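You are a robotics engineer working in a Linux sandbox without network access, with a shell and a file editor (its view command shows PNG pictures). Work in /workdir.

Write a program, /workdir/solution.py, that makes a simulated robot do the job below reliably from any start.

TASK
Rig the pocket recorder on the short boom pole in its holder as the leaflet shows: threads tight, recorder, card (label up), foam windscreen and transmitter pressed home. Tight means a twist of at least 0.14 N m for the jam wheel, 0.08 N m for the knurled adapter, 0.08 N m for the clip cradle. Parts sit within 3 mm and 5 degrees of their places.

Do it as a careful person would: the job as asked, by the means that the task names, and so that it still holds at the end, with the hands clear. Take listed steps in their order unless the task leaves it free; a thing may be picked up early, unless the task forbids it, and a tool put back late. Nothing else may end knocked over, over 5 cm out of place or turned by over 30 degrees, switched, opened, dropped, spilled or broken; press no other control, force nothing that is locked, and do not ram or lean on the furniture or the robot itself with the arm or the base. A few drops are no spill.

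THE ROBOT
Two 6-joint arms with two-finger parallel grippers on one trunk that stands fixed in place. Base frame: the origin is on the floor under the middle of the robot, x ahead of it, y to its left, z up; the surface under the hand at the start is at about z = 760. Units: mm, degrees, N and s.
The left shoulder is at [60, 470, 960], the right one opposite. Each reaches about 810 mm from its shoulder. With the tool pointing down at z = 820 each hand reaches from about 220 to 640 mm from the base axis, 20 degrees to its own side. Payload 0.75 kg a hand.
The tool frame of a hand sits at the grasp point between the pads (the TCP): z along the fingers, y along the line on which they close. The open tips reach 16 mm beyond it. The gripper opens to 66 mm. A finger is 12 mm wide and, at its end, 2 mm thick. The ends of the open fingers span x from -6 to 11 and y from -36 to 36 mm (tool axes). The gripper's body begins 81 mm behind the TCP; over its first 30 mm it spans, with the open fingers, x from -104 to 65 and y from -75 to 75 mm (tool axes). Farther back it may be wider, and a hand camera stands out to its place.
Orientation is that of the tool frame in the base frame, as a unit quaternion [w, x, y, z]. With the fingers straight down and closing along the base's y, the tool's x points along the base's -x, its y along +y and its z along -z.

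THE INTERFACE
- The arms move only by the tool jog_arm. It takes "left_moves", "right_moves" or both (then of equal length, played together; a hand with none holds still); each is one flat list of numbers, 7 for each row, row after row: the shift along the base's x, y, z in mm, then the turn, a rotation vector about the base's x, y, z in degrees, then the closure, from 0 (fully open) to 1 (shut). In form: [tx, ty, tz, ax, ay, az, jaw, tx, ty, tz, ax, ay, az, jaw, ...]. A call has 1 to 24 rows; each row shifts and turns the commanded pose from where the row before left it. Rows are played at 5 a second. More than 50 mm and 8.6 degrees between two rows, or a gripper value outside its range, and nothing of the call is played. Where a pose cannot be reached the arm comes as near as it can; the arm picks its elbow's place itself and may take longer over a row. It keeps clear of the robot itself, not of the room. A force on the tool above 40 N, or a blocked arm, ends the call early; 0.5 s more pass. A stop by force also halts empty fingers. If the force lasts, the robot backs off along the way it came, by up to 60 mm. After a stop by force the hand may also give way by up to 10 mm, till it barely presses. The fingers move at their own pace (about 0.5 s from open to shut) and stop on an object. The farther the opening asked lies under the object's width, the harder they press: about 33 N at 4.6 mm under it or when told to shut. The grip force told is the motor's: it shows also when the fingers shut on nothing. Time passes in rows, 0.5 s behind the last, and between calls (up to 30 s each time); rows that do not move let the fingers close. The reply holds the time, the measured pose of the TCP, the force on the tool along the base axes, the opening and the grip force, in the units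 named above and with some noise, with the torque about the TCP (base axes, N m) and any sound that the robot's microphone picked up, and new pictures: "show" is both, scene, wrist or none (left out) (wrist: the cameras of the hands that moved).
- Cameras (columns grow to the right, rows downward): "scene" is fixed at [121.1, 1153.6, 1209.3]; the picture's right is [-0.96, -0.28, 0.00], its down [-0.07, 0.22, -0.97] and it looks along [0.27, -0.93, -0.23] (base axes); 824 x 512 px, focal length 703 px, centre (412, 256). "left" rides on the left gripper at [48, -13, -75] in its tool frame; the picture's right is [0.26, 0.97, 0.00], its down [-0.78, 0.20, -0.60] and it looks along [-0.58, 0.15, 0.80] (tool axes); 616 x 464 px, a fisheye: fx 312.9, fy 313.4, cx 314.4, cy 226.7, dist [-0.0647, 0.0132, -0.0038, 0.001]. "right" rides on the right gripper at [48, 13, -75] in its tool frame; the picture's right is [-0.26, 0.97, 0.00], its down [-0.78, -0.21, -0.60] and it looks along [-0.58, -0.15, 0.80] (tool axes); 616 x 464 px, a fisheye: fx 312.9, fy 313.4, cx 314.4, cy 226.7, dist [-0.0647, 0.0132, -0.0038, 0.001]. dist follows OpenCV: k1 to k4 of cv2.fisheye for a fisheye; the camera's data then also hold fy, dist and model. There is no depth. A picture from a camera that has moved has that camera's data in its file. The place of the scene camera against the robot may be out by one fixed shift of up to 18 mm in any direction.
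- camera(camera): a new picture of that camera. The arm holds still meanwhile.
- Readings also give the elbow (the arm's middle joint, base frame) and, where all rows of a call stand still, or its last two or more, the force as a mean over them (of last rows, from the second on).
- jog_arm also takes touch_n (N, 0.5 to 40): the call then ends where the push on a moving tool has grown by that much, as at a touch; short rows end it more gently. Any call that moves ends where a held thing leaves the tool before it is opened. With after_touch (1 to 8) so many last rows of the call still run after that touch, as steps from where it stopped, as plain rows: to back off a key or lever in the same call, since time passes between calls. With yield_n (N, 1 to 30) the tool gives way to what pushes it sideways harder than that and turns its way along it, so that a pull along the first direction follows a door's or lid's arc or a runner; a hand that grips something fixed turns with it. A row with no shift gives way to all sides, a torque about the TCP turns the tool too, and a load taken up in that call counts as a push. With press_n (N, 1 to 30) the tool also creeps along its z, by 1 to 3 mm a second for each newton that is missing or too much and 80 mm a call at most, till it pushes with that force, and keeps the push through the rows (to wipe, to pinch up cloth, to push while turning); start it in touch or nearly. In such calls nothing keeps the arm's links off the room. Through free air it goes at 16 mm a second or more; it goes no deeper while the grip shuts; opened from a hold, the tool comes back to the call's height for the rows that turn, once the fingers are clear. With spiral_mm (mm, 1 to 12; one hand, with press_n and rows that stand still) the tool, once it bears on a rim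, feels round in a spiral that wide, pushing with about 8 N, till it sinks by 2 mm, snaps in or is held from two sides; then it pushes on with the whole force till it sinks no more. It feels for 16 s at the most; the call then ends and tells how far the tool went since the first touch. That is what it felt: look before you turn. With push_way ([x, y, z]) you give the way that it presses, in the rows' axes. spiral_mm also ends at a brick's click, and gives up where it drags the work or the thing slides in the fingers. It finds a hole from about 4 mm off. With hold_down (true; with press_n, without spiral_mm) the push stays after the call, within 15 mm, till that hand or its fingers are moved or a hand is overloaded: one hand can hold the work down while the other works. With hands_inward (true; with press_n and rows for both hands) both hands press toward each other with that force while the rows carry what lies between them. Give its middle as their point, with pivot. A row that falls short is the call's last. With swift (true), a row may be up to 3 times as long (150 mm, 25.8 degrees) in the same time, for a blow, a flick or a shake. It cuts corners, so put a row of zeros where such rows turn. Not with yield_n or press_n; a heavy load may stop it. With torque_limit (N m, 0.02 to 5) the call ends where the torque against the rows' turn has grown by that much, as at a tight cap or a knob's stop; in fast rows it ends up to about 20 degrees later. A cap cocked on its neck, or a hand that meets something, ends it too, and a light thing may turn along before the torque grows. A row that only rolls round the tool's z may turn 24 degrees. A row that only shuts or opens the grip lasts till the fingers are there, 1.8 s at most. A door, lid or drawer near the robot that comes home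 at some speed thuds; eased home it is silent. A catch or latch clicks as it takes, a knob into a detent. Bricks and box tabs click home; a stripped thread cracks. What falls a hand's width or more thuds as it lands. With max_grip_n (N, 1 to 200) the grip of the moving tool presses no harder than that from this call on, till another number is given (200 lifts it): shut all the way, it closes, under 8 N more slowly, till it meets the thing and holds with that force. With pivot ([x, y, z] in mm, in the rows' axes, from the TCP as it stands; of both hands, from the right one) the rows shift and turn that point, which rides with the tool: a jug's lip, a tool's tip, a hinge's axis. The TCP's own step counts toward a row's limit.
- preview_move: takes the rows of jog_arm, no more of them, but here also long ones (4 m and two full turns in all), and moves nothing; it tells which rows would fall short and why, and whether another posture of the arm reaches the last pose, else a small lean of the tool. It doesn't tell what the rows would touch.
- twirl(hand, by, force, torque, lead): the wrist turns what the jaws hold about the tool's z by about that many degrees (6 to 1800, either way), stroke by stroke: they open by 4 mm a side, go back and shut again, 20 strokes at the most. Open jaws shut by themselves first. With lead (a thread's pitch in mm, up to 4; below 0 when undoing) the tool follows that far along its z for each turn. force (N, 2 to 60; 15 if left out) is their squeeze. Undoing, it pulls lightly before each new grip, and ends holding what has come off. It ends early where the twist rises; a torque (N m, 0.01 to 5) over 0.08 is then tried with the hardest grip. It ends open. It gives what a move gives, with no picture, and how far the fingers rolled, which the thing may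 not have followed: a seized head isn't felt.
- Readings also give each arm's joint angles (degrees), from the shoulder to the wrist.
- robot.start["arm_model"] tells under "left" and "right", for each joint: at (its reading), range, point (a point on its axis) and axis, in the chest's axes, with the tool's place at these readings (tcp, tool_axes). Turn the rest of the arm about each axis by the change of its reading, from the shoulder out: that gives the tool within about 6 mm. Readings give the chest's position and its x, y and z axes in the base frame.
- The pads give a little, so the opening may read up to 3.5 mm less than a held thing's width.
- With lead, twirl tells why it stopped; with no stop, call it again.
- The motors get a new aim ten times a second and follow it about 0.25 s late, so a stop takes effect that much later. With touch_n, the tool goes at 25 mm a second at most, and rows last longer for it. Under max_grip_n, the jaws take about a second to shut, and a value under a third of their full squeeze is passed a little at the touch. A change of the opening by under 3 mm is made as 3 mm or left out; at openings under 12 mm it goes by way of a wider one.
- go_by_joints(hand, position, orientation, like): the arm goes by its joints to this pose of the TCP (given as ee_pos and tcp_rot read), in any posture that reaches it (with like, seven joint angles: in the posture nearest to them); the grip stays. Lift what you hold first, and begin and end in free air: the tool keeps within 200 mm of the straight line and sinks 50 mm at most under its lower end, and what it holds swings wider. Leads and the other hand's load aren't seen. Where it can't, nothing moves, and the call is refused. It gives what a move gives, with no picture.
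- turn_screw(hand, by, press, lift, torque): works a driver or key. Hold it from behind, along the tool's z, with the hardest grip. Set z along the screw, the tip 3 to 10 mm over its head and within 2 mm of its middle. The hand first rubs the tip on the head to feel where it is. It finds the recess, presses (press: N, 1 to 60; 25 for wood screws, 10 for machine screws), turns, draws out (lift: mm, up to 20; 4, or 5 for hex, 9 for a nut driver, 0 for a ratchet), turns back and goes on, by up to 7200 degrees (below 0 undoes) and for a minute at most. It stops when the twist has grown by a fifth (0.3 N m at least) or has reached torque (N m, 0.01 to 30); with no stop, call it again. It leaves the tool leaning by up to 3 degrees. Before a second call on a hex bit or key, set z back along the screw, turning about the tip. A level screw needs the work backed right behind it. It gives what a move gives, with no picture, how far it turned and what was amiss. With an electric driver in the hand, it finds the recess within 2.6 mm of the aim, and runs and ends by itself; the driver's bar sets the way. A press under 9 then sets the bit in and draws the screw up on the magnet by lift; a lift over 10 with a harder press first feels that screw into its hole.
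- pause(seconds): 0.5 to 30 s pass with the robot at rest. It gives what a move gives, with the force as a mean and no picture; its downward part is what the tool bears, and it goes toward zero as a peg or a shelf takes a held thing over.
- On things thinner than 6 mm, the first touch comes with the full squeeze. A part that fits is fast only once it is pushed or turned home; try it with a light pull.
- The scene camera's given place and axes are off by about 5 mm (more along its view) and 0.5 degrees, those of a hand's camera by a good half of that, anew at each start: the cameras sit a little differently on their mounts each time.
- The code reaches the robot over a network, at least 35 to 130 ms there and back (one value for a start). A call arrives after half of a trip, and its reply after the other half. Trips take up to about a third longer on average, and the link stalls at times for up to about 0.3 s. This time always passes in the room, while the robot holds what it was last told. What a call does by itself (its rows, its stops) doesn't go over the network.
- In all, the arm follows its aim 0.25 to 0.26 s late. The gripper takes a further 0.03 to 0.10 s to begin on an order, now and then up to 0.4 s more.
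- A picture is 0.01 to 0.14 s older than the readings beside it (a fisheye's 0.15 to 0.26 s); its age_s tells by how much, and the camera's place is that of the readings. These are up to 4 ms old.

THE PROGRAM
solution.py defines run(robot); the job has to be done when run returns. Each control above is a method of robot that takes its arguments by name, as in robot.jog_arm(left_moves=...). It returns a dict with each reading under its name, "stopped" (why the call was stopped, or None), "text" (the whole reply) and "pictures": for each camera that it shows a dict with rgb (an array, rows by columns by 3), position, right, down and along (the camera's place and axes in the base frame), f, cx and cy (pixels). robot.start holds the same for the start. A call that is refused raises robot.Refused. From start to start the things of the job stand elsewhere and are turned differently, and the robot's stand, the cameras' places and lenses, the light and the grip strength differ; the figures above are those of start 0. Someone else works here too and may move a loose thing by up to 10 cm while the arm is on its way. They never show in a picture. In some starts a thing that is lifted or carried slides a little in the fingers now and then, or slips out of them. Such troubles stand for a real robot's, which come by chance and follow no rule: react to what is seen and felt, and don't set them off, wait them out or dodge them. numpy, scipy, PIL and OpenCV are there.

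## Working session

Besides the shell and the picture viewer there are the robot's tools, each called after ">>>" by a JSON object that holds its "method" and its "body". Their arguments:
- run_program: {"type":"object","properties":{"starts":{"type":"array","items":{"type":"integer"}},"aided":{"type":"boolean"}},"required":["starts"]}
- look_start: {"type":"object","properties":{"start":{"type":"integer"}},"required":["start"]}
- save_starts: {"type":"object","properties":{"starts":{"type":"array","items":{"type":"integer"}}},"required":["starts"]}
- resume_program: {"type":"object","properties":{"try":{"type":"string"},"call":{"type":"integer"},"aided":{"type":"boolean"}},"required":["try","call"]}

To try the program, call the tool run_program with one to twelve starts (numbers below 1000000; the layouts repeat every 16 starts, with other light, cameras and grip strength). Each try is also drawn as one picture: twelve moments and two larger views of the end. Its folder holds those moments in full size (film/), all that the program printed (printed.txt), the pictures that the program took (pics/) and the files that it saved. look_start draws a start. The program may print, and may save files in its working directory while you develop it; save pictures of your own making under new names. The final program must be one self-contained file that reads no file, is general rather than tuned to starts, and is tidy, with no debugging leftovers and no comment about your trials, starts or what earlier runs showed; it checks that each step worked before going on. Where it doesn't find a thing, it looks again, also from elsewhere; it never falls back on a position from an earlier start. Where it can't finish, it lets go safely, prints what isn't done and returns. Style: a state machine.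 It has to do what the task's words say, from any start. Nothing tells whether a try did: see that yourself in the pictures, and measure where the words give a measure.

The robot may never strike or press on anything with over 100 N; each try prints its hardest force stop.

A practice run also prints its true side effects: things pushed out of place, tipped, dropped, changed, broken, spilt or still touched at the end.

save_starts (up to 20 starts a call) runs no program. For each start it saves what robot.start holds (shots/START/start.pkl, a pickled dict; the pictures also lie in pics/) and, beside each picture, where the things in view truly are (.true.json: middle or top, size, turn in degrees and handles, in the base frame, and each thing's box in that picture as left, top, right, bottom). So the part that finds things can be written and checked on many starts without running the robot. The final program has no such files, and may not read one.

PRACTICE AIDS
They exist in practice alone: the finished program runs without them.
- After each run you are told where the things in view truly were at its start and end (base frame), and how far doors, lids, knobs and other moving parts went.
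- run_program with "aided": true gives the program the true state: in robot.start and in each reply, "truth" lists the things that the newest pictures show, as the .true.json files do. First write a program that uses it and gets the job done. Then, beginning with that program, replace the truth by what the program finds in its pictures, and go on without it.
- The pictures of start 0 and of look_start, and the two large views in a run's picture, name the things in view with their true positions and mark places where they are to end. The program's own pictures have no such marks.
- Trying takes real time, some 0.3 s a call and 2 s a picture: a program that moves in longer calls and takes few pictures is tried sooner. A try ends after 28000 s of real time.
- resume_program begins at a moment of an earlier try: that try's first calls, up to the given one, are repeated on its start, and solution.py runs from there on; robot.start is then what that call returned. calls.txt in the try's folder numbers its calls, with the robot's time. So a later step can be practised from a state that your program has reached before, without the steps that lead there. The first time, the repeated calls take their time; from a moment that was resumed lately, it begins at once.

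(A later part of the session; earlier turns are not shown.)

```bash
cd /workdir/src; cat 85_pressing.py 90_machine.py
```

```text
# ----------------------------------------------------------------------------------------------------------------------
# The push fits
# ----------------------------------------------------------------------------------------------------------------------
class Port:
    """Where a part sits on its host, how far it goes in along its -z, the push that starts it, and the hardest push
    that the host stands without being held."""

    def __init__(self, host, home, depth, touch, force):
        self.host, self.home, self.depth, self.touch, self.force = host, home, depth, touch, force


PORTS = {"recorder": Port("cradle", pose((0.0, 9.8, CRADLE_FLOOR + 1.2)), 17.8, 2.0, 28.0),
         "card": Port("recorder", pose(SLOT - 23.5 * EX, np.column_stack([EY, EZ, EX])), 23.5, 1.5, 7.0),
         "foam": Port("recorder", pose((0.0, 56.0, 15.0), np.column_stack([-EX, EZ, EY])), 25.0, 2.5, 11.0),
         "transmitter": Port("recorder", pose(JACK + (0.0, 13.8, 0.8), np.column_stack([EX, EZ, -EY])), 13.8, 3.0, 5.0)}
# What is tried each time that a part stands at the rim of its port: a share of the starting push, and circles to rub in.
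FEELING = ((0.0, ()), (0.3, ()), (1.0, ()), (1.0, (1.2,)), (1.0, (1.2, 2.4)), (1.4, (1.2,)), (1.4, ()))
FINGER_ENDS = corners((-0.8, 8.8), (-1.8, 1.8), (14.8,))


class Rigger(Screwer):
    def __init__(self, robot):
        super().__init__(robot)
        self.fitted, self.snapped, self.pressed = set(), set(), set()
        self.pops, self.jostled = 0, False

    def heard(self, sound):
        return sum(hand.sounds.count(sound) for hand in self.hands.values())

    def home(self, name):
        return self.parts[PORTS[name].host] @ PORTS[name].home

    def aimed(self, hand, out, offset=(0.0, 0.0)):
        """The tool frame that holds the load so far out of its home."""
        return self.home(hand.load) @ pose((*offset, out)) @ inverse(hand.seat)

    def standing(self, name, frame):
        """How far a part stands out of its home, and how far beside the way there."""
        place = (inverse(self.home(name)) @ frame)[:3, 3]
        return place[2], norm(place[:2])

    def guided(self, hand):
        """A narrow port decides where the load runs; steering against that would only jam it."""
        return (inverse(self.home(hand.load)) @ hand.part)[:2, 3] * (0.7 if hand.load in ("card", "transmitter") else 0.0)

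    def sight(self, hand, carried=False):
        """Look at the load, and in the same picture at the recorder if that is where the load goes.
        False if the recorder is not made out."""
        picture, name = self.inspect(hand, carried), hand.load
        if name == "recorder":
            return True
        seen = picture.tool @ inverse(hand.tool)
        covers = self.covers("recorder", "holder", "stud") + [(SHAPES[name], picture.tool @ hand.seat)]
        fit = Fit([picture], SHAPES["recorder"], seen @ self.parts["recorder"], loose(1.2, 0.2), (8, 6, 4, 3, 2, 2), covers)
        note('sight', step_to(seen @ self.parts["recorder"], fit.frame), round(fit.quality, 2), round(fit.seen, 2))
        if fit.quality < 0.4 or fit.seen < (0.3 if name == "foam" else 0.08):
            return False
        self.parts["recorder"] = inverse(seen) @ fit.frame
        return True

    def feel_in(self, hand, offset, doubt):
        """Move the load on toward its port, and feel round for the mouth where it meets the rim. True once it is in."""
        name, port, point, way = hand.load, PORTS[hand.load], hand.seat[:3, 3], -self.home(hand.load)[:3, 2]
        stands, out = 0, self.standing(name, hand.part)[0]
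        while stands < len(FEELING):
            share, circles = FEELING[stands]
            force = share * port.touch * (out < port.depth + doubt)
            if out > port.depth - 2.0:
                hand.plunge(self.aimed(hand, min(out - 1.0, port.depth - 0.5), offset), point, way, circles, force)
            else:
                hand.push(self.aimed(hand, 0.0, self.guided(hand)), point, way, force, min(port.depth - out, 3.5))
            rel(self, hand, 'enter %g %g' % (force, len(circles)))
            before, (out, beside) = out, self.standing(name, hand.part)
            stands += before - out < 0.6
            if out < port.depth - 4.0:
                self.inspect(hand)
                out, beside = self.standing(name, hand.part)
                if out < port.depth - 3.0:
                    return beside < 4.0
                stands += 1
        return False

    def enter(self, hand):
        """Bring the load into the mouth of its port. A miss may turn the rig, so it has to be seen before another try."""
        depth, way = PORTS[hand.load].depth, -self.home(hand.load)[:3, 2]
        self.travel(hand, hand.calibration.joints(self.aimed(hand, depth + 22.0)))
        self.sight(hand, carried=True)
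        for attempt in range(4):
            offset = self.random.normal(0.0, 0.4 * attempt, 2)
            hand.slide(self.aimed(hand, depth + 12.0), 4.0)
            if not self.sight(hand) and attempt > 0:
                break
            hand.settle(self.aimed(hand, depth + 7.0), hand.seat[:3, 3], way, across=0.6, tries=4)
            self.sight(hand)
            hand.settle(self.aimed(hand, depth + 3.5, offset), hand.seat[:3, 3], way, across=0.4, tries=4)
            rel(self, hand, 'near')
            if self.feel_in(hand, offset, 3.0 + 1.5 * attempt):
                return
            self.jostled = True
            hand.relax()
            hand.slide(shifted(hand.tool, (self.standing(hand.load, hand.part)[0] - depth - 12.0) * way), 4.0, free=False)
        raise Trouble("the %s did not go into its place" % hand.load)

    def insert(self, name):
        """Fetch a part and start it in its port."""
        if self.jostled:
            self.free_hands()
            (self.measure_recorder if "recorder" in self.fitted else self.tighten_cradle)()
            self.jostled = False
        if name != "recorder":
            self.keep_tight(False)
        if name not in self.fitted:
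            self.snapped.discard(name)
            self.pressed.discard(name)
            way = [self.home(name) @ pose(out * EZ) for out in (PORTS[name].depth + 22.0, PORTS[name].depth, 0.0)]
            self.enter(self.fetch(name, np.array([way]), (PORTS[name].host, "cradle"))[0])

    def line_up(self, hand):
        """Lower the recorder to the cradle's floor so that it misses the lip at the tail."""
        for _ in range(4):
            hand.settle(self.aimed(hand, 5.0), hand.seat[:3, 3], across=0.6)
            for _ in range(2):
                hand.plunge(self.aimed(hand, 1.0), hand.seat[:3, 3], -EZ)
                rel(self, hand, 'lined')
            if abs((inverse(self.home("recorder")) @ hand.part)[1, 3]) < 1.0:
                break

    def press(self, hand, name, goal, point):
        """Push a point of the tool on toward its place, harder where it stands, till the part snaps, leaves its way
        or stands the hardest push."""
        port, way = PORTS[name], -self.home(name)[:3, 2]
        force, snaps, miss = 0.5 * port.touch, self.heard("snap"), hand.miss(goal, point)[:3]
        while force <= port.force and miss @ way > -4.0 and norm(np.cross(miss, way)) < 5.0 and self.heard("snap") == snaps:
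            hand.push(goal, point, way, force, np.clip(miss @ way, 1.0, 3.0))
            before, miss = miss, hand.miss(goal, point)[:3]
            note('press %g' % force, CALLS[0], round(miss @ way, 1), miss - (miss @ way) * way, 'F', hand.force, hand.gap)
            force += max(1.0, port.force / 10.0) * ((before - miss) @ way < 0.7)

    def touch(self, hand, name, way):
        """Set the shut finger tips on the outer end of a fitted part. Gives their place and the point that touches.
        The card's thin end is met only with level fingers, best with their width upright."""
        azimuth, lean, spin = corners(np.arange(0, 360, 15), np.arange(30, 91, 10), np.arange(0, 360, 45)).T
        turns, thin = tool_turns(azimuth, lean, spin), name == "card"
        turns = turns[(turns[:, :, 2] @ way > 0.55) & (np.abs(turns[:, 2, :2]).max(axis=1) >= 0.99 * thin)]
        leads = np.exp(way @ turns @ FINGER_ENDS.T)
        tips = leads @ FINGER_ENDS / leads.sum(axis=1, keepdims=True)

        def tools():
            end = apply(self.parts[name], solid_points(name)[:, 2].max() * EZ)
            return pose(end - (turns @ tips[..., None])[..., 0], turns)

        steps = np.stack([shifted(tools(), -back * way) for back in (30.0, -5.0)], axis=1)
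        ease = self.ease(hand, steps, 0.0, self.boxes(name)) + 1.5 * turns[:, :, 2] @ way + thin * np.abs(turns[:, 2, 0])
        best = ease.argmax()
        if not np.isfinite(ease[best]):
            raise Trouble("the %s hand does not reach the %s" % (hand.side, name))
        note('touch', hand.side, turns[best][:, 2], turns[best][:, 0], ease[best])
        self.out.add(hand.side)
        self.go(hand, hand.calibration.joints(steps[best, 0]), 0.0)
        self.refit(name, [hand.look()], 1.5, 2.0)
        goal, tip = tools()[best], tips[best]
        hand.slide(shifted(goal, -8.0 * way), 5.0)
        hand.settle(shifted(goal, -4.0 * way), tip, way, across=1.0, angle=3.0)
        for _ in range(2):
            hand.plunge(goal, tip, way, force=1.0)
            note('touched', hand.miss(goal, tip), hand.force)
        return goal, tip

    def press_card(self, hand):
        """Push on the card's end with the shut finger tips, which leaves it free to run straight."""
        way = -self.home("card")[:3, 2]
        self.make_way(hand)
        goal, tip = self.touch(hand, "card", way)
        self.press(hand, "card", shifted(goal, self.standing("card", self.parts["card"])[0] * way), tip)
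        hand.relax()
        hand.slide(shifted(hand.tool, -30.0 * way))

    def press_between(self):
        """Push the transmitter with the left finger tips while the right ones hold the rig against that at its nose."""
        left, right, way = self.hands["left"], self.hands["right"], -self.home("transmitter")[:3, 2]
        snaps = self.heard("snap")
        self.make_way(right)
        nose, tail = self.touch(right, "foam", -way), self.touch(left, "transmitter", way)
        hardest, force = min(24.0, left.strongest(tail[1], way), right.strongest(nose[1], way) + 4.0), 2.0
        while force < hardest and self.heard("snap") == snaps and not (left.stopped or right.stopped):
            force = min(force + 2.5, hardest)
            right.push(*nose, -way, force - 4.0, 1.0)
            left.push(*tail, way, force, 1.0)
            note('between', CALLS[0], round(force, 1), right.miss(*nose)[:3], right.force, left.miss(*tail)[:3], left.force)
            if max(norm(right.miss(*nose)[:3]), norm(left.miss(*tail)[:3])) > 14.0:
                break
        for force in np.arange(force - 7.0, 0.0, -5.0):
            for hand, contact, sense in ((left, tail, 1.0), (right, nose, -1.0)):
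                hand.push(*contact, sense * way, force, 0.0)
        left.relax()
        right.relax()
        left.slide(shifted(left.tool, -30.0 * way))
        right.slide(shifted(right.tool, 30.0 * way))

    def measure_recorder(self):
        """Look at the recorder in its cradle and at the stud below it, and take the cradle's turn from it."""
        frame, pictures, self.jostled = self.parts["recorder"], [], False
        for _ in range(2):
            pictures = self.views(apply(frame, middle_of("recorder")), 160.0, 2, pictures, elevation=50.0,
                                  without=("cradle", *PORTS))
            covers = [(SHAPES[name], frame @ PORTS[name].home) for name in self.fitted - {"recorder"}]
            fit = self.fit_near(pictures, SHAPES["recorder"], frame, loose((2.0, 2.0, 3.0), (1.5, 1.5, 4.0)), covers)
            if fit.quality > 0.25:
                for name in self.fitted - {"recorder"}:
                    self.parts[name] = fit.frame @ inverse(frame) @ self.parts[name]
                self.parts["recorder"] = fit.frame
                self.parts["cradle"] = self.on_stud(THREADS["cradle"].home, yaw_of(fit.frame))
                stack = self.fit_stack(pictures, ("wheel", "adapter"), self.covers("holder", "stud", "wheel", "adapter"))
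                if stack.quality > 0.3:
                    self.move_stud(stack.frame[:3, 3])
                note('recorder', step_to(self.home("recorder"), fit.frame), round(yaw_of(fit.frame), 1), round(fit.quality, 2), 'stack', stack.frame[:2, 3], round(stack.quality, 2))
                return
        self.fitted.discard("recorder")
        self.pressed.discard("recorder")
        raise Lost("the recorder was not seen in the cradle")

    def measure_fit(self, name):
        """Look at a part in its port, and tell how far it is from its home."""
        self.measure_recorder()
        if name == "recorder":
            out, beside = self.standing(name, self.parts[name])
            return max(out, 0.4 * beside)
        home, pictures = self.home(name), []
        for _ in range(2):
            pictures = self.views(apply(home, 30.0 * EZ if name == "card" else middle_of(name)), 150.0, 2, pictures,
                                  elevation=50.0, without=("cradle", "recorder", name))
            fit = max((Fit(pictures, SHAPES[name], home @ pose(out * EZ), loose((1.5, 1.5, 3.0), 1.5),
                           (14, 10, 7, 5, 3, 2, 2), [(SHAPES["recorder"], self.parts["recorder"])])
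                       for out in np.arange(-2.0, PORTS[name].depth, 3.0)), key=lambda fit: fit.support)
            note('fit', name, step_to(self.home(name), fit.frame), round(fit.quality, 2))
            if fit.quality > 0.25:
                self.parts[name] = fit.frame
                return self.standing(name, fit.frame)[0]
        self.fitted.discard(name)
        raise Lost("the %s was not seen in its place" % name)

    def is_home(self, name, pressed_twice):
        """A part is home if it has snapped and looks so; without the snap only after two pushes, and if it is very near."""
        out = self.measure_fit(name)
        return out < 2.5 if name in self.snapped else pressed_twice and abs(out) < 1.0

    def press_home(self, name):
        """Press a started part home and see that it is there. One that was let go is taken anew or pushed on its end."""
        if name in self.pressed:
            return
        (hand, grip), again = self.holds[name], name in self.fitted
        if hand.load != name:
            self.free_hands()
        snaps, thuds = self.heard("snap"), self.heard("thud")
        if hand.load or not self.is_home(name, False):
            if not hand.load and name in ("recorder", "foam"):
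                self.fitted.discard(name)
                self.take(hand, name, grip, WIDTHS[name])
            if hand.load:
                if name == "recorder":
                    self.line_up(hand)
                self.press(hand, name, self.aimed(hand, 0.0, self.guided(hand)), hand.seat[:3, 3])
                self.release(hand)
            elif name == "card":
                self.press_card(hand)
            self.fitted.add(name)
            if name == "transmitter" and (self.heard("snap"), self.heard("thud")) == (snaps, thuds):
                self.press_between()
            if self.heard("snap") > snaps:
                self.snapped.add(name)
            if not self.is_home(name, again):
                raise Lost("the %s is not home" % name)
        self.pressed.add(name)
        if name == "recorder":
            self.pops = self.heard("pop")

    def keep_tight(self, always):
        """A push on one part may have undone the recorder's clip or the cradle's thread: see to that."""
        out, beside = self.standing("recorder", self.parts["recorder"])
        if "recorder" not in self.pressed or self.heard("pop") > self.pops or out > 2.5 or beside > 5.0:
            self.pressed.discard("recorder")
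            self.snapped.discard("recorder")
            raise Lost("the recorder has come loose")
        if always or self.cradle_to_turn() > 2.0:
            self.crank(("cradle", *self.fitted))
            self.measure_recorder()
            if self.cradle_to_turn() > 4.0:
                raise Trouble("the cradle is not at its stop")
# ----------------------------------------------------------------------------------------------------------------------
# The state machine
# ----------------------------------------------------------------------------------------------------------------------
# State: (action, its arguments, the next state, the state to go back to if the part is not where it was put).
STATES = {
    "find the parts": (Rigger.take_stock, (), "start the wheel", None),
    "start the wheel": (Rigger.start_thread, ("wheel",), "tighten the wheel", None),
    "tighten the wheel": (Rigger.run_down, ("wheel",), "start the adapter", "start the wheel"),
    "start the adapter": (Rigger.start_thread, ("adapter",), "tighten the adapter", None),
    "tighten the adapter": (Rigger.run_down, ("adapter",), "start the cradle", "start the adapter"),
    "start the cradle": (Rigger.start_thread, ("cradle",), "tighten the cradle", None),
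    "tighten the cradle": (Rigger.tighten_cradle, (), "set in the recorder", "start the cradle"),
    "set in the recorder": (Rigger.insert, ("recorder",), "press the recorder home", None),
    "press the recorder home": (Rigger.press_home, ("recorder",), "set in the card", "set in the recorder"),
    "set in the card": (Rigger.insert, ("card",), "press the card home", "set in the recorder"),
    "press the card home": (Rigger.press_home, ("card",), "set on the foam", "set in the card"),
    "set on the foam": (Rigger.insert, ("foam",), "press the foam home", "set in the recorder"),
    "press the foam home": (Rigger.press_home, ("foam",), "set in the transmitter", "set on the foam"),
    "set in the transmitter": (Rigger.insert, ("transmitter",), "press the transmitter home", "set in the recorder"),
    "press the transmitter home": (Rigger.press_home, ("transmitter",), "leave the rig tight", "set in the transmitter"),
    "leave the rig tight": (Rigger.keep_tight, (True,), None, "set in the recorder"),
}
TRIES = 6


def work(rigger, state):
    """Go through the states; a state that fails is tried again. Gives the state that could not be done, if any."""
    failures = dict.fromkeys(STATES, 0)
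    while state:
        action, arguments, following, earlier = STATES[state]
        enter_state(rigger, state)
        try:
            action(rigger, *arguments)
            state = following
        except (Trouble, ArithmeticError, LookupError, ValueError, cv2.error) as trouble:
            print("%s: %s" % (state, trouble))
            note('TROUBLE', CALLS[0], state, trouble, '' if isinstance(trouble, Trouble) else 'Error ' + traceback.format_exc())
            failures[state] += 1
            rigger.upset.update(arguments)
            rigger.let_go(keep=failures[state] % 2 == 1 and failures[state] < TRIES and not isinstance(trouble, Slid))
            if failures[state] == TRIES:
                return state
            if isinstance(trouble, Lost) and earlier:
                state = earlier
    return None


def run(robot):
    rigger = Rigger(robot)
    stuck = work(rigger, "find the parts")
    rigger.clear_hands()
    print("Not done: " + ", ".join(list(STATES)[list(STATES).index(stuck):]) if stuck else "The recorder is rigged.")
```

```bash
cd /workdir/dev; cat final.py; python final.py; cd ../src; cat 10_geometry.py 20_board.py
```

```text
import glob,re,ast,builtins
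text='\n\n\n'.join(open(f).read().strip('\n') for f in sorted(glob.glob('/workdir/src/*.py')))+'\n'
lines=[l for l in text.split('\n') if not re.match(r'\s*(note|sh|rel|TW\.append|enter_state)\(',l) and not re.match(r'\s*if .*: note\(',l)]
text='\n'.join(lines); tree=ast.parse(text)
open('/workdir/solution.py','w').write(text)
loads=[n.id for n in ast.walk(tree) if isinstance(n,ast.Name) and isinstance(n.ctx,ast.Load)]+[n.attr for n in ast.walk(tree) if isinstance(n,ast.Attribute) and isinstance(n.ctx,ast.Load)]
defs=set(dir(builtins))
for n in ast.walk(tree):
    if isinstance(n,(ast.FunctionDef,ast.ClassDef)):
        defs.add(n.name)
        if n.name not in loads and n.name not in('run','__init__'): print('unused',n.name)
    if isinstance(n,ast.FunctionDef):
        own={m.id for m in ast.walk(n) if isinstance(m,ast.Name) and isinstance(m.ctx,ast.Load)}
        for m in ast.walk(n):
            v=m.id if isinstance(m,ast.Name) and isinstance(m.ctx,ast.Store) else m.arg if isinstance(m,ast.arg) else None
            if v and v not in own and v not in('_','self'): print('unused local',n.name,v)
    if isinstance(n,ast.Name) and isinstance(n.ctx,ast.Store):
        defs.add(n.id)
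        if n.id not in loads and n.id!='_': print('unused name',n.id)
    if isinstance(n,ast.Attribute) and isinstance(n.ctx,ast.Store) and n.attr not in loads: print('unused attr',n.attr)
    if isinstance(n,ast.arg): defs.add(n.arg)
    if isinstance(n,ast.ExceptHandler): defs.add(n.name)
    if isinstance(n,(ast.Import,ast.ImportFrom)):
        for a in n.names:
            defs.add(a.asname or a.name)
            if (a.asname or a.name) not in loads: print('unused import',a.name)
print('undefined',{n.id for n in ast.walk(tree) if isinstance(n,ast.Name)}-defs)
print(len(lines),'lines; longest',max(map(len,lines)),'; over 125:',sum(len(l)>125 for l in lines))
unused tilt_of
unused between
unused on_level
unused attr time
undefined set()
2751 lines; longest 129 ; over 125: 6
"""Rig the pocket recorder on the short boom pole.

All planning is done in the frame of the work board (origin in the middle of its top, x away from the robot, z up).
The board's printed grid tells where a hand camera truly is; parts are found by fitting their outlines.
Units are mm, degrees, N and s.
"""
import math

import cv2
import numpy as np
from scipy.spatial import ConvexHull, cKDTree
from scipy.spatial.transform import Rotation

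# ----------------------------------------------------------------------------------------------------------------------
# Geometry
# ----------------------------------------------------------------------------------------------------------------------
EX, EY, EZ = np.eye(3)


class Trouble(Exception):
    """A step did not work; it may be tried again."""


class Lost(Trouble):
    """A part has left the fingers, or the place where it was put."""


class Slid(Trouble):
    """A part sits so badly in the fingers that it has to be set down and taken anew."""


def norm(v):
    return np.linalg.norm(v, axis=-1)


def unit(v):
    v = np.asarray(v, float)
    return v / (norm(v)[..., None] + 1e-12)


def wrap(degrees):
    return (np.asarray(degrees) + 180.0) % 360.0 - 180.0


def turn(vector):
    """Rotation matrix of a rotation vector in degrees."""
    return cv2.Rodrigues(np.radians(np.asarray(vector, float)))[0]


def turn_of(matrix):
    """Rotation vector in degrees of a rotation matrix."""
    return np.degrees(Rotation.from_matrix(matrix).as_rotvec())


def about(axis, degrees):
    """Rotation matrices about coordinate axis 0, 1 or 2, for one angle or an array of angles."""
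    angle = np.radians(np.asarray(degrees, float))
    i, j = (axis + 1) % 3, (axis + 2) % 3
    out = np.zeros(angle.shape + (3, 3))
    out[..., axis, axis] = 1.0
    out[..., i, i] = out[..., j, j] = np.cos(angle)
    out[..., j, i] = np.sin(angle)
    out[..., i, j] = -np.sin(angle)
    return out


def pose(position=(0.0, 0.0, 0.0), rotation=None):
    """Homogeneous matrices from positions and rotations."""
    position = np.asarray(position, float)
    rotation = np.eye(3) if rotation is None else np.asarray(rotation, float)
    out = np.zeros(np.broadcast_shapes(position.shape[:-1], rotation.shape[:-2]) + (4, 4))
    out[..., :3, :3] = rotation
    out[..., :3, 3] = position
    out[..., 3, 3] = 1.0
    return out


def inverse(frame):
    back = np.swapaxes(frame[..., :3, :3], -1, -2)
    return pose(-(back @ frame[..., :3, 3:])[..., 0], back)


def apply(frame, points):
    return np.asarray(points, float) @ np.swapaxes(frame[..., :3, :3], -1, -2) + (
        frame[:3, 3] if frame.ndim == 2 else frame[..., None, :3, 3])


def shifted(frame, shift):
    return pose(shift) @ frame


def nudged(frame, step):
    """A frame moved by six numbers (shift and rotation vector) given in its own axes."""
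    return frame @ pose(step[:3], turn(step[3:]))


def step_to(frame, other):
    """The six numbers that nudge one frame into another."""
    local = inverse(frame) @ other
    return np.r_[local[:3, 3], turn_of(local[:3, :3])]


def swung(frame, centre, vector):
    """A frame turned about a point by a rotation vector."""
    return pose(centre, turn(vector)) @ pose(-np.asarray(centre, float)) @ frame


def flat(x, y, z, yaw):
    return pose((x, y, z), about(2, yaw))


def yaw_of(frame):
    return math.degrees(math.atan2(frame[1, 0], frame[0, 0]))


def tilt_of(frame):
    return math.degrees(math.acos(np.clip(frame[2, 2], -1.0, 1.0)))


def between(first, second, share):
    step = step_to(first, second)
    return nudged(first, step * share)


def jacobian(function, x, delta=0.01):
    value = function(x)
    return value, np.stack([(function(x + delta * e) - value) / delta for e in np.eye(len(x))], axis=-1)


class Kinematics:
    """Closed-form model of one arm. Both arms use the joint signs of an arm whose roll axes point outward."""
    JOINTS = [0, 1, 3, 4, 5, 6]

    def __init__(self, model, chest):
        at = np.array(model["at"])[self.JOINTS]
        points = np.array(model["point"])[self.JOINTS] + np.array(chest)
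        axes = np.array(model["axis"])[self.JOINTS]
        self.sign = np.ones(6)
        self.sign[0] = np.sign(axes[0, 2])
        self.sign[3] = np.sign(axes[3] @ (points[4] - points[2]))
        self.sign[5] = np.sign(axes[5] @ np.array(model["tool_axes"][2]))
        self.limits = np.sort(np.array(model["range"])[self.JOINTS] * self.sign[:, None], axis=1)
        self.shoulder = points[1]
        upper = points[2] - points[1]
        self.upper, self.fore = norm(upper), norm(points[4] - points[2])
        self.tool = norm(np.array(model["tcp"]) + np.array(chest) - points[4])
        heading = math.radians(at[0] * self.sign[0])
        ahead = upper[0] * math.cos(heading) + upper[1] * math.sin(heading)
        self.crank = math.degrees(math.atan2(ahead, upper[2])) - at[1]

    def elbow_and_wrist(self, q):
        waist = about(2, q[..., 0])
        elbow = self.shoulder + self.upper * (waist @ about(1, q[..., 1] + self.crank))[..., 2]
        forearm = waist @ about(1, q[..., 1] + q[..., 2])
        return elbow, elbow + self.fore * forearm[..., 2], forearm

    def forward(self, q):
        _, wrist, forearm = self.elbow_and_wrist(q)
        rotation = forearm @ about(2, q[..., 3]) @ about(1, q[..., 4]) @ about(2, q[..., 5])
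        return pose(wrist + self.tool * rotation[..., 2], rotation)

    def backward(self, frame):
        """Joint angles for tool frames, always with the wrist bent the same way. Beyond reach the arm is stretched."""
        rotation = frame[..., :3, :3]
        reach = frame[..., :3, 3] - self.tool * rotation[..., 2] - self.shoulder
        cosine = (norm(reach) ** 2 - self.upper ** 2 - self.fore ** 2) / (2 * self.upper * self.fore)
        bend = np.arccos(np.clip(cosine, -1.0, 1.0))
        waist = np.degrees(np.arctan2(reach[..., 1], reach[..., 0]))
        lift = np.degrees(np.arctan2(norm(reach[..., :2]), reach[..., 2])
                          - np.arctan2(self.fore * np.sin(bend), self.upper + self.fore * np.cos(bend))) - self.crank
        elbow = np.degrees(bend) + self.crank
        rest = np.swapaxes(about(2, waist) @ about(1, lift + elbow), -1, -2) @ rotation
        roll = np.degrees(np.arctan2(rest[..., 1, 2], rest[..., 0, 2]))
        pitch = np.degrees(np.arccos(np.clip(rest[..., 2, 2], -1.0, 1.0)))
        spin = np.degrees(np.arctan2(rest[..., 2, 1], -rest[..., 2, 0]))
        return np.stack([waist, lift, elbow, roll, pitch, spin], axis=-1)

    def slack(self, q):
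        """Degrees to the nearest joint limit; elbow and wrist count from bends that still steer well."""
        margin = np.minimum(q - self.limits[:, 0], self.limits[:, 1] - q).min(axis=-1)
        return np.minimum(margin, np.minimum(q[..., 2] - self.crank - 16.0, q[..., 4] - 10.0))

    def read(self, reply, side):
        """Joint angles from all the rounded readings of a reply."""
        coarse = np.array(reply[side + "_joint angles"])[self.JOINTS] * self.sign
        w, x, y, z = reply[side + "_tcp_rot"]
        told = pose(reply[side + "_ee_pos"], Rotation.from_quat([x, y, z, w]).as_matrix())
        weight = np.array([10.0, 10.0, 10.0, 15.0, 15.0, 15.0])
        error, slope = jacobian(lambda q: step_to(told, self.forward(q)) * weight, coarse)
        return coarse - np.linalg.solve(slope.T @ slope + 20.0 ** 2 * np.eye(6), slope.T @ error)


# ----------------------------------------------------------------------------------------------------------------------
# Pictures, and the board as a measuring target
# ----------------------------------------------------------------------------------------------------------------------
BOARD_LEVEL = 771.0
BOARD_GREEN = np.array([140.0, 180.0, 148.0])
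BOARD_HALF = np.array([145.0, 400.0])
GRID_PITCH = np.array([19.814, 20.0])
GRID_LINES = [GRID_PITCH[0] * np.arange(-6.5, 7.0),
              GRID_PITCH[1] * np.arange(-19.0, 20.0) + np.resize([0.16, -0.31, 0.0, 0.31, -0.16], 39)]


class Picture:
    """A picture with its lens; `frame` is the camera's pose over the board once that is known."""

    def __init__(self, data):
        self.rgb = np.asarray(data["rgb"])
        self.soft = cv2.GaussianBlur(self.rgb.astype(np.float32), (0, 0), 0.8) + 2.0
        self.focal = np.array([data["f"], data.get("fy", data["f"])], float)
        self.centre = np.array([data["cx"], data["cy"]], float)
        self.dist = np.array(data["dist"], float) if "dist" in data else None
        self.frame = np.eye(4)
        self.located = False
        self.hidden = np.zeros(self.rgb.shape[:2], np.uint8)

    def bulge(self, angle):
        square = angle * angle
        return 1 + square * (self.dist[0] + square * (self.dist[1] + square * (self.dist[2] + square * self.dist[3])))

    def pixels_of_local(self, points):
        if self.dist is None:
            return points[..., :2] / np.maximum(points[..., 2:], 1.0) * self.focal + self.centre
        radius = norm(points[..., :2]) + 1e-9
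        angle = np.minimum(np.arctan2(radius, points[..., 2]), 1.6)
        return points[..., :2] * (angle * self.bulge(angle) / radius)[..., None] * self.focal + self.centre

    def pixels(self, points):
        return self.pixels_of_local((np.asarray(points, float) - self.frame[:3, 3]) @ self.frame[:3, :3])

    def local_rays(self, pixels):
        offset = (np.asarray(pixels, float) - self.centre) / self.focal
        if self.dist is None:
            return unit(np.concatenate([offset, np.ones_like(offset[..., :1])], axis=-1))
        radius = norm(offset) + 1e-9
        angle = radius
        for _ in range(6):
            angle = radius / self.bulge(angle)
        return np.concatenate([offset * (np.sin(angle) / radius)[..., None], np.cos(angle)[..., None]], axis=-1)

    def rays(self, pixels):
        return self.local_rays(pixels) @ self.frame[:3, :3].T

    def on_level(self, pixels, height):
        rays = self.rays(pixels)
        return self.frame[:3, 3] + rays * ((height - self.frame[2, 3]) / np.minimum(rays[..., 2:], -1e-3))

    def sample(self, image, pixels, how=cv2.INTER_LINEAR):
        pixels = np.asarray(pixels, np.float32)
        rows = pixels.reshape(pixels.shape[0], -1, 2)
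        out = cv2.remap(image, rows[..., 0], rows[..., 1], how, borderMode=cv2.BORDER_REPLICATE)
        return out.reshape(pixels.shape[:-1] + image.shape[2:])

    def shows(self, pixels):
        """Which pixels lie well inside the picture and are not covered by the fingers."""
        height, width = self.hidden.shape
        inside = (pixels.min(axis=-1) > 2) & (pixels[..., 0] < width - 3) & (pixels[..., 1] < height - 3)
        inside &= norm(pixels - self.centre) < 1.0 * self.focal[0]
        return inside & (self.sample(self.hidden, pixels, cv2.INTER_NEAREST) == 0)


def is_green(colour):
    red, green, blue = np.moveaxis(colour, -1, 0)
    return (green > 1.06 * red) & (green > 1.06 * blue) & (green > 55) & (blue > 0.45 * green)


def is_wood(colour):
    red, green, blue = np.moveaxis(colour, -1, 0)
    return (red > 1.15 * green) & (green > 1.15 * blue) & (red > 45)


def find_board(start):
    """Rough place of the board in the base frame: the rectangle that best covers the green in the first pictures."""
    cell, low = 10.0, np.array([0.0, -1000.0])
    votes = np.zeros((100, 200), np.float32)
    for data in start["pictures"].values():
        picture = Picture(data)
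        picture.frame = pose(np.array(data["position"]) - BOARD_LEVEL * EZ,
                             np.column_stack([data["right"], data["down"], data["along"]]))
        spots = np.stack(np.meshgrid(*(np.arange(n) + 0.5 for n in votes.shape), indexing="ij"), axis=-1) * cell + low
        local = apply(inverse(picture.frame), np.c_[spots.reshape(-1, 2), np.zeros(votes.size)])
        pixels = picture.pixels_of_local(local)
        colour = picture.sample(picture.soft, pixels)
        good = picture.shows(pixels) & (local[:, 2] > 0) & (picture.frame[2, 3] > 0.3 * norm(local))
        votes += (good * (1.0 * is_green(colour) - 1.0 * is_wood(colour))).reshape(votes.shape)
    size = (2 * BOARD_HALF / cell).astype(int) | 1
    score = cv2.boxFilter(votes, -1, (int(size[1]), int(size[0])), normalize=False, borderType=cv2.BORDER_CONSTANT)
    best = np.argwhere(score >= score.max() - 2.0).mean(axis=0)
    return np.r_[(best + 0.5) * cell + low, BOARD_LEVEL]


def grid_points(picture):
    """Sub-pixel points on the bright lines of the green board, with the lines' directions."""
    board = cv2.morphologyEx(is_green(picture.soft).astype(np.uint8), cv2.MORPH_CLOSE, np.ones((7, 7), np.uint8))
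    board = cv2.erode(board & (picture.hidden == 0), np.ones((9, 9), np.uint8))
    light = np.log(cv2.GaussianBlur(picture.soft.mean(axis=2), (0, 0), 1.0) + 6.0)
    dy, dx = np.gradient(light)
    dxy, dxx = np.gradient(dx)
    dyy = np.gradient(dy, axis=0)
    spread = np.hypot((dxx - dyy) / 2, dxy)
    across, along = (dxx + dyy) / 2 - spread, (dxx + dyy) / 2 + spread
    rows, columns = np.nonzero((board > 0) & (across < -0.005) & (np.abs(along) < -0.35 * across))
    at = (rows, columns)
    angle = 0.5 * np.arctan2(2 * dxy[at], dxx[at] - dyy[at])
    normal = np.stack([-np.sin(angle), np.cos(angle)], axis=1)
    offset = -normal * ((dx[at] * normal[:, 0] + dy[at] * normal[:, 1]) / across[at])[:, None]
    keep = np.abs(offset).max(axis=1) <= 0.55
    points, ways = (np.stack([columns, rows], axis=1) + offset)[keep], np.exp(1j * angle[keep])
    if len(points) < 50:
        return points[:0], points[:0]
    near = cKDTree(points).query(points, 24)[1]
    offsets = (points[near] - points[:, None]) @ np.array([1.0, 1j])
    same = ((np.abs((offsets / ways[:, None]).imag) < 1.0 + 0.15 * np.abs(offsets)) & (np.abs(offsets) < 12.0)
            & (np.abs((ways[near] / ways[:, None]).real) > 0.9))
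    offsets -= (same * offsets).sum(axis=1, keepdims=True) / same.sum(axis=1, keepdims=True)
    angle, keep = 0.5 * np.angle((same * offsets ** 2).sum(axis=1)), same.sum(axis=1) >= 5
    return points[keep], np.stack([np.cos(angle), np.sin(angle)], axis=1)[keep]


class GridFit:
    """The pose of a camera from the grid in its picture, starting from a rough guess."""

    def __init__(self, picture, guess):
        self.picture, self.guess = picture, guess
        self.points, directions = grid_points(picture)
        self.rays = picture.local_rays(self.points)
        self.planes = unit(np.cross(self.rays, picture.local_rays(self.points + 0.5 * directions)))
        self.frame = guess.copy()
        self.axis = np.zeros(len(self.points), int)
        self.usable = np.zeros(len(self.points), bool)
        self.information = np.zeros((6, 6))
        self.support = 0

    def orient(self, rough):
        """Turn the camera until the lines run along the board's axes."""
        rotation = self.frame[:3, :3]
        for scale in (0.15, 0.1, 0.07, 0.05, 0.04, 0.03, 0.03) if rough else (0.05,):
            planes = self.planes @ rotation.T
            along = (np.abs(planes[:, 1]) < np.abs(planes[:, 0])).astype(int)
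            error = planes[np.arange(len(planes)), along]
            self.axis, self.usable = 1 - along, np.abs(error) < 0.15
            if rough:
                slope = np.cross(planes, np.eye(3)[along])
                weighted = slope / (1 + (error[:, None] / scale) ** 2) ** 2
                step = np.linalg.solve(weighted.T @ slope + 0.5 * np.eye(3), -weighted.T @ error)
                rotation = cv2.Rodrigues(step)[0] @ rotation
        self.frame = pose(self.frame[:3, 3], rotation)

    def place(self, span):
        """Height from the size of the cells; position from their phase, in the cell nearest to the guess."""
        rays = self.rays @ self.frame[:3, :3].T
        steep = self.usable & (rays[:, 2] < -0.4)
        heights = self.frame[2, 3] + np.arange(-span, span, 0.25)
        waves = [np.exp(2j * np.pi * np.outer(heights, (rays[:, a] / -rays[:, 2])[steep & (self.axis == a)][::3])
                        / GRID_PITCH[a]).sum(axis=1) for a in (0, 1)]
        best = np.argmax(np.abs(waves[0]) + np.abs(waves[1]))
        self.frame[2, 3] = heights[best]
        for a in (0, 1):
            position = GRID_LINES[a][7] - np.angle(waves[a][best]) / (2 * np.pi) * GRID_PITCH[a]
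            self.frame[a, 3] = position + GRID_PITCH[a] * round((self.frame[a, 3] - position) / GRID_PITCH[a])

    def choose_cell(self, cells):
        """Shift by whole cells until the green ends where the board does."""
        rows, columns = np.mgrid[4:self.picture.rgb.shape[0]:4, 4:self.picture.rgb.shape[1]:4]
        pixels = np.stack([columns.ravel(), rows.ravel()], axis=1).astype(float)
        rays = self.picture.local_rays(pixels) @ self.frame[:3, :3].T
        keep = self.picture.shows(pixels) & (rays[:, 2] < -0.35)
        colour = self.picture.soft[rows.ravel(), columns.ravel()][keep]
        spots = (self.frame[:3, 3] - rays * (self.frame[2, 3] / rays[:, 2:]))[keep, :2]
        green, wood = spots[is_green(colour)], spots[is_wood(colour)]
        scores = []
        shifts = [np.array([i, j]) * GRID_PITCH for i in range(-cells, cells + 1) for j in range(-cells, cells + 1)]
        for shift in shifts:
            beyond = (np.abs(green + shift) > BOARD_HALF + 3).any(axis=1).sum()
            within = (np.abs(wood + shift) < BOARD_HALF - 3).all(axis=1).sum()
            scores.append(beyond + within)
        order = np.argsort(scores)
        self.frame[:2, 3] += shifts[order[0]]
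        return scores[order[1]] - scores[order[0]]

    def polish(self, scales, trust):
        """Least squares on the distance of each point to its line; `trust` holds the guess's spread in mm and degrees."""
        count = np.arange(len(self.rays))
        prior = np.diag(np.repeat(1.0 / np.array(trust) ** 2, 3))
        for scale in scales:
            position, rotation = self.frame[:3, 3], self.frame[:3, :3]
            rays = self.rays @ rotation.T
            spots = position - rays * (position[2] / np.minimum(rays[:, 2:], -1e-3))
            good = self.usable & (rays[:, 2] < -0.2) & (np.abs(spots[:, :2]) < BOARD_HALF - 11).all(axis=1)
            line = np.zeros(len(rays))
            for a in (0, 1):
                mine = self.axis == a
                line[mine] = GRID_LINES[a][np.abs(spots[mine, a, None] - GRID_LINES[a]).argmin(axis=1)]
            normal = np.eye(3)[self.axis] * position[2]
            normal[:, 2] = line - position[self.axis]
            length = norm(normal)
            normal /= length[:, None]
            slope = np.zeros((len(rays), 6))
            slope[count, self.axis] = -rays[:, 2] / length
            slope[:, 2] = rays[count, self.axis] / length
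            slope[:, 3:] = np.radians(np.cross(rays, normal))
            slope *= self.picture.focal[0]
            error = (normal * rays).sum(axis=1) * self.picture.focal[0]
            weight = 0.3 * good / (1 + (error / scale) ** 2) ** 2
            self.information = (slope * weight[:, None]).T @ slope
            pull = (slope * weight[:, None]).T @ error
            away = np.r_[position - self.guess[:3, 3], turn_of(rotation @ self.guess[:3, :3].T)]
            step = np.linalg.solve(self.information + prior, -pull - prior @ away)
            self.frame = pose(position + step[:3], turn(step[3:]) @ rotation)
            near = good & (np.abs(error) < 0.8)
            counts = [int((near & (self.axis == a)).sum()) for a in (0, 1)]
            shares = [counts[a] / max(1, (good & (self.axis == a)).sum()) for a in (0, 1)]
            self.support = min(counts) if min(shares) > 0.6 else 0
        return self.support

    def solve(self, cells=0):
        """True if the grid fixed the pose. With `cells`, the guess may be out by so many cells."""
        if len(self.points) < 150:
            return False
        if not cells:
            self.orient(False)
            if self.polish((4, 3, 2, 1.2, 0.8, 0.6, 0.6), (3.0, 1.0)) >= 60:
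                return True
            self.frame = self.guess.copy()
        self.orient(True)
        self.place(25.0 if cells else 10.0)
        if cells:
            if self.choose_cell(cells) < 15:
                return False
            self.guess = self.frame.copy()
        return self.polish((3, 2, 1.2, 0.8, 0.6, 0.6), (10.0, 5.0)) >= 150
```

```bash
cd /workdir/src; cat 60_bench.py
```

```text
# ----------------------------------------------------------------------------------------------------------------------
# Moving about over the board, and looking at it
# ----------------------------------------------------------------------------------------------------------------------
SIGHT = unit([-0.25, 0.0, 0.97])


def tool_turns(azimuth, lean, spin):
    """Tool orientations that point down, leaned toward an azimuth; without spin the camera is on the near side."""
    return about(2, azimuth) @ about(1, 180.0 - np.asarray(lean, float)) @ about(2, spin)


def spaced(waypoints, kinematics, step):
    """Postures along straight joint moves, no more than `step` mm apart at the tool."""
    path = []
    for first, second in zip(waypoints, waypoints[1:]):
        probe = kinematics.forward(first + np.linspace(0, 1, 9)[:, None] * (second - first))
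        moves = small_steps(probe[:-1], probe[1:])
        length = 8 * max(norm(moves[:, :3]).max(), 5.6 * norm(moves[:, 3:]).max(), 0.45 * np.abs(second - first).max())
        count = int(length / step) + 1
        path += list(first + np.arange(1, count + 1)[:, None] / count * (second - first))


class Bench:
    """The board with what is known to lie on it, and the two hands. One hand works while the other is parked."""

    def __init__(self, robot):
        self.board = find_board(robot.start)
        self.hands = {side: Hand(robot, side, self.board) for side in ("right", "left")}
        self.parts, self.upset, self.searches = {}, set(), dict.fromkeys(WIDTHS, 0)
        self.fixtures = boxes_at(np.eye(4), [((-150, 150), (-450, 450), (0, 40)), ((20, 150), (-80, 420), (0, 105))])
        self.random = np.random.default_rng(0)
        self.out, self.fur_side = {"right", "left"}, BOARD_HALF[0] - 3.0

    def boxes(self, *without):
        boxes = surroundings(self.board) + fur_box(self.fur_side) + self.fixtures
        for name, frame in self.parts.items():
            if name not in without:
                boxes = boxes + boxes_at(frame, BOUNDS[name])
        return boxes

    def balls(self, hand, jaw=None):
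        balls = hand_balls(max(hand.gap, jaw or 0.0))
        return np.vstack([balls, load_balls(hand.load, hand.seat)]) if hand.load else balls

    def route(self, hand, goal, jaw=None):
        """Waypoints to a posture: straight if there is room, else the shortest detour overhead that is found."""
        calibration, balls, boxes = hand.calibration, self.balls(hand, jaw), FLOORS + self.boxes()
        ends = calibration.modelled(np.array([hand.q, goal]), calibration.terms)
        tight = room_for(ends, balls, boxes)

        def spare(waypoints):
            frames = calibration.modelled(spaced(waypoints, hand.kinematics, 12.0), calibration.terms)
            away = norm(frames[:, None, :3, 3] - ends[:, :3, 3])
            return (room_for(frames, balls, boxes) - np.minimum(28.0, (0.8 * tight - 1.0 + 0.2 * away).min(axis=1))).min()

        def lifted(index, height):
            shift = height * np.r_[self.random.normal((-0.3, 0.0), 0.35), 1.0]
            q = calibration.joints(shifted(ends[index], shift))
            return np.clip(q, *(hand.kinematics.limits + (5.0, -5.0)).T)

        options = [[hand.q, goal]]
        for height in np.repeat((25.0, 50.0, 80.0, 120.0, 170.0, 140.0, 200.0, 240.0), 4):
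            first, second = lifted(0, height), lifted(1, height)
            options += [[hand.q, first, goal], [hand.q, second, goal], [hand.q, first, second, goal]]
        best = (-1e3, None)
        for waypoints in options:
            if len(waypoints) > 2 and (np.ptp(np.array(waypoints)[:, 3::2], axis=0)
                                       > np.abs(goal - hand.q)[3::2] + 90.0).any():
                continue
            if len(waypoints) == 2 or hand.kinematics.slack(np.array(waypoints[1:-1])).min() > -5.0:
                best = max(best, (spare(waypoints), waypoints), key=lambda option: option[0])
                if best[0] >= 0.0:
                    break
        if best[0] < -8.0:
            raise Trouble("no free way")
        return best[1]

    def make_way(self, hand):
        for side in self.out - {hand.side}:
            self.park(self.hands[side])
        self.out = {hand.side}

    def travel(self, hand, goal, jaw=None):
        """Go to a posture through free air, with the other hand out of the way."""
        self.make_way(hand)
        self.go(hand, goal, jaw)

    def go(self, hand, goal, jaw=None):
        path = spaced(self.route(hand, goal, jaw), hand.kinematics, 40.0)
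        before = np.vstack([hand.q, path])[-2]
        if not hand.follow(np.vstack([path[:-1], before + np.array([[0.6], [0.9], [1.0]]) * (goal - before)]), jaw):
            raise Trouble("the %s arm was stopped: %s" % (hand.side, hand.stopped))

    def park(self, hand):
        outward = 1.0 if hand.side == "left" else -1.0
        self.go(hand, hand.kinematics.backward(pose((330.0, 560.0 * outward, 1030.0), tool_turns(0.0, 0.0, 0.0))))

    def viewpoint(self, hand, target, distance, elevation=60.0, unlike=(), toward=None, without=()):
        """A posture that shows a point between the fingers, seen from about that elevation or along `toward`."""
        count = 1500
        turns = tool_turns(self.random.uniform(-180, 180, count), 85.0 * np.sqrt(self.random.uniform(0, 1, count)),
                           self.random.uniform(-180, 180, count))
        sights = turns @ SIGHT
        eyes = target - distance * sights
        frames = pose(eyes - turns @ hand.calibration.mount[:3, 3], turns)
        q = hand.calibration.joints(frames)
        if toward is None:
            cost = np.abs(np.degrees(np.arcsin(-sights[:, 2])) - elevation)
        else:
            cost = np.degrees(np.arccos(np.clip(sights @ unit(toward), -1.0, 1.0)))
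        cost = cost + 0.08 * np.abs(q - hand.q).max(axis=1) + 0.04 * np.abs(q[:, 3::2]).max(axis=1)
        for eye in unlike:
            cost += 1.3 * np.maximum(0.0, 40.0 - np.degrees(np.arccos(np.clip(sights @ unit(target - eye), -1.0, 1.0))))
        good = np.flatnonzero((hand.kinematics.slack(q) > 4.0) & (q[:, 4] > 20.0))
        good = good[room_for(frames[good], self.balls(hand), FLOORS + self.boxes()) > 22.0]
        if not len(good):
            return None, 1e3
        lines = target - sights[good, None] * np.linspace(15.0, distance, 20)[:, None]
        cost[good] += 60.0 * (clearance(lines, 0.0, self.boxes(*without)) < 2.0)
        best = good[np.argmin(cost[good])]
        return q[best], cost[best]

    def view(self, target, distance, hand=None, cells=0, **wishes):
        """A picture of a point, by the given hand or else by the one that is better placed."""
        for _ in range(3):
            choices = []
            for other in [hand] if hand else self.hands.values():
                q, cost = self.viewpoint(other, np.asarray(target, float), distance, **wishes)
                choices.append((cost + 15.0 * (other.side not in self.out), other, q))
            _, chosen, q = min(choices, key=lambda choice: choice[0])
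            if q is None:
                distance *= 1.2
                continue
            try:
                self.travel(chosen, q)
                return chosen.look(cells)
            except Lost:
                raise
            except Trouble as trouble:
                print("on the way to a view: %s" % trouble)
        raise Trouble("no place to look from")

    def anchor(self, hand):
        """Tie an arm to the board with a picture of the board's corner on its side."""
        end = 1.0 if hand.side == "left" else -1.0
        for x, y, distance in ((-60, 340, 270), (-90, 360, 240), (0, 330, 300), (-100, 300, 270), (40, 360, 250)):
            picture = self.view((x, y * end, 0.0), distance, hand, cells=4, elevation=80.0)
            if picture.located:
                hand.find_fingers(picture)
                return picture
        raise Trouble("the board's grid was not recognised")

    def survey(self):
        """Pictures of the whole board from both hands."""
        pictures = []
        for side, end in (("left", 1.0), ("right", -1.0)):
            hand = self.hands[side]
            if not hand.calibration.sightings:
                pictures.append(self.anchor(hand))
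            middle = np.clip(-self.board[1], -100.0, 100.0)
            for x, share in ((30, 0.0), (-50, 0.25), (0, 0.5), (-50, 0.75), (10, 1.0)):
                y = 370.0 * end + share * (middle - 370.0 * end)
                pictures.append(self.view((x, y, 0.0), 260.0, hand, elevation=68.0,
                                          unlike=[picture.frame[:3, 3] for picture in pictures[-1:]]))
                if pictures[-1].located and len(hand.calibration.seats) < 4:
                    hand.find_fingers(pictures[-1])
        return [picture for picture in pictures if picture.located]

    def covers(self, *without):
        return [(SHAPES[name], frame) for name, frame in self.parts.items() if name not in without]

    def take_stock(self):
        """Find the holder, the parts and the wooden blocks."""
        pictures = self.survey()
        self.board = np.mean([hand.calibration.terms[:3] for hand in self.hands.values()], axis=0)
        holder = find_holder(pictures)
        note('holder', holder.frame[:3, 3], round(holder.quality, 2), len(pictures))
        if holder.quality < 0.2:
            raise Trouble("the pole's holder was not found")
        self.parts = {"holder": holder.frame, "stud": flat(*holder.frame[:2, 3], 0.0, 0.0)}
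        for name in ("wheel", "transmitter", "cradle", "recorder", "foam", "adapter", "card"):
            fit = search(name, pictures, self.covers(), Evidence(pictures, main_colour(name), self.covers()), EVERYWHERE)
            note('stock', name, fit and (fit.frame[:3, 3], round(fit.merit, 2)))
            if fit and fit.merit > 0.3:
                self.parts[name] = fit.frame
        self.fixtures = find_blocks(pictures, self.covers())

    def views(self, target, distance, count=2, earlier=(), **wishes):
        """Pictures of a point from different sides."""
        pictures = list(earlier)
        for _ in range(count):
            pictures.append(self.view(target, distance, unlike=[picture.frame[:3, 3] for picture in pictures], **wishes))
        return pictures

    def refit(self, name, pictures, shift=3.0, yaw=6.0):
        """Correct the place of a part from new pictures. False if it is not there."""
        guess = self.parts[name]
        fit = Fit(pictures, SHAPES[name], guess, lying_spread(guess, shift, yaw), (14, 10, 7, 5, 3, 2, 2), self.covers(name))
        note('refit', name, step_to(guess, fit.frame), round(fit.quality, 2), round(fit.seen, 2), off_truth(self, name, fit.frame))
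        if fit.quality < 0.35 or fit.seen < 0.25:
            return False
        self.parts[name] = squared_up(name, fit.frame)
        return True

    def spot_part(self, name, pictures, region, least):
        """Search pictures for a part, and take note of its place if it is there. One that fell may lie on the holder."""
        fallen, covers = name in self.upset, self.covers(name)
        pole = [(SHAPES["holder"][1:], self.parts["holder"])] * (name in ("cradle", "recorder", "foam"))
        on_holder = (blackness if name == "cradle" else main_colour(name), pole + self.covers(name, "holder"))
        best = None
        for likeness, masks in [(main_colour(name), covers)] + [on_holder] * fallen:
            if best is None or best.merit < BELIEVED[name] + 0.15:
                fit = search(name, pictures, covers, Evidence(pictures, likeness, masks), region, fallen)
                note('find', name, region.sum(), fit and (fit.frame[:3, 3], fit.frame[2, :3], round(float(fit.merit), 2), off_truth(self, name, fit.frame)))
                if fit and fit.merit > (best.merit if best else least):
                    best = fit
        if best:
            self.parts[name] = squared_up(name, best.frame)
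        return best is not None

    def spot_on_rig(self, name):
        """A part that fell over the rig may have come to rest on top of it."""
        rig = [other for other, frame in self.parts.items() if other == "stud" or frame[2, 3] > STUD_SHOULDER - 10.0]
        top = max(apply(self.parts[other], solid_points(other))[:, 2].max() for other in rig)
        spot = np.r_[self.parts["stud"][:2, 3], top - 4.0]
        pictures = self.views(spot + 10.0 * EZ, 200.0, 3, elevation=45.0, without=rig)
        alike = [cover for cover in self.covers() if cover[0][0].tint == SHAPES[name][0].tint]
        fit = search(name, pictures, self.covers(), Evidence(pictures, main_colour(name), alike), norm(MAP - spot[:2]) < 80.0,
                     True, spot[2])
        note('on rig', name, fit and (fit.frame[:3, 3], fit.frame[2, :3], round(float(fit.merit), 2), off_truth(self, name, fit.frame)))
        if fit and fit.merit > BELIEVED[name] and apply(fit.frame, middle_of(name))[2] > STUD_SHOULDER:
            self.parts[name] = squared_up(name, right_way_round(name, pictures, fit.frame, self.covers()))
        return name in self.parts

    def find(self, name):
        """Look for a loose part: where it was last, round that place, on the rig, and all over the board."""
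        unsearched, least = EVERYWHERE.copy(), max(0.28, BELIEVED[name] - 0.06 * self.searches[name])
        near_rig = name not in self.parts or norm(self.parts[name][:2, 3] - self.parts["stud"][:2, 3]) < 120.0
        for attempt in range(5):
            if name in self.parts:
                spot = apply(self.parts[name], middle_of(name))
                pictures = self.views(spot, 210.0 if name == "recorder" else 175.0, 2 + (name in self.upset), without=(name,))
                if spot[2] > STUD_SHOULDER and self.refit(name, pictures):
                    return
                away = norm(MAP - spot[:2])
                if self.spot_part(name, pictures, away < 35.0, least):
                    self.parts[name] = right_way_round(name, pictures, self.parts[name], self.covers(name))
                    points = apply(self.parts[name], solid_points(name))
                    if clearance(points, 0.0, fur_box(self.fur_side)) < 25.0:
                        self.fur_side = points[:, 0].max() + 25.0
                    return self.find_front(name)
                if attempt > 0 and name in self.upset:
                    unsearched &= away > 20.0
                self.upset.update([name] * (attempt > 0))
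                pictures = self.views(spot * (1, 1, 0), 290.0, 3, pictures, elevation=70.0, without=(name,))
                if self.spot_part(name, pictures, unsearched & (away < 200.0), 0.8 * least):
                    continue
                del self.parts[name]
            if near_rig and name in self.upset and self.spot_on_rig(name):
                continue
            near_rig = False
            self.upset.add(name)
            self.spot_part(name, self.survey(), unsearched, 0.7 * least)
        self.searches[name] += 1
        raise Trouble("the %s was not found" % name)

    def find_front(self, name):
        """The outlines do not tell where the foam's mouth and the labels are: look for them on both sides.
        If only one side can be seen well, and is blank, the other is the front."""
        if name not in FRONTS or (name == "card" and self.parts[name][2, 2] < 0.9) or (
                name == "transmitter" and name not in self.upset):
            return
        spot, facing = FRONTS[name]
        sides, eyes, blank = [self.parts[name], flipped(name, self.parts[name], np.cross(facing, EX))], [[], []], [0.0, 0.0]
        for side in (0, 1, 0, 1):
            frame = sides[side]
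            middle, outward = apply(frame, spot), frame[:3, :3] @ facing
            if outward[2] < -0.7:
                continue
            picture = self.view(middle, 150.0, toward=-outward - 0.8 * EZ, without=(name,), unlike=eyes[side])
            eyes[side].append(picture.frame[:3, 3])
            fit = Fit([picture], SHAPES[name][:1], frame, lying_spread(frame, 1.5, 3.0), covers=self.covers(name))
            squarely = unit(picture.frame[:3, 3] - middle) @ outward
            note('squarely', round(squarely, 2))
            if squarely > 0.3 and shows_front(name, picture, fit.frame):
                self.parts[name] = frame
                return
            blank[side] = max(blank[side], squarely)
        if min(blank) > min(0.5, max(blank) - 0.15):
            raise Trouble("the front of the %s was not seen" % name)
        self.parts[name] = sides[np.argmin(blank)]
```

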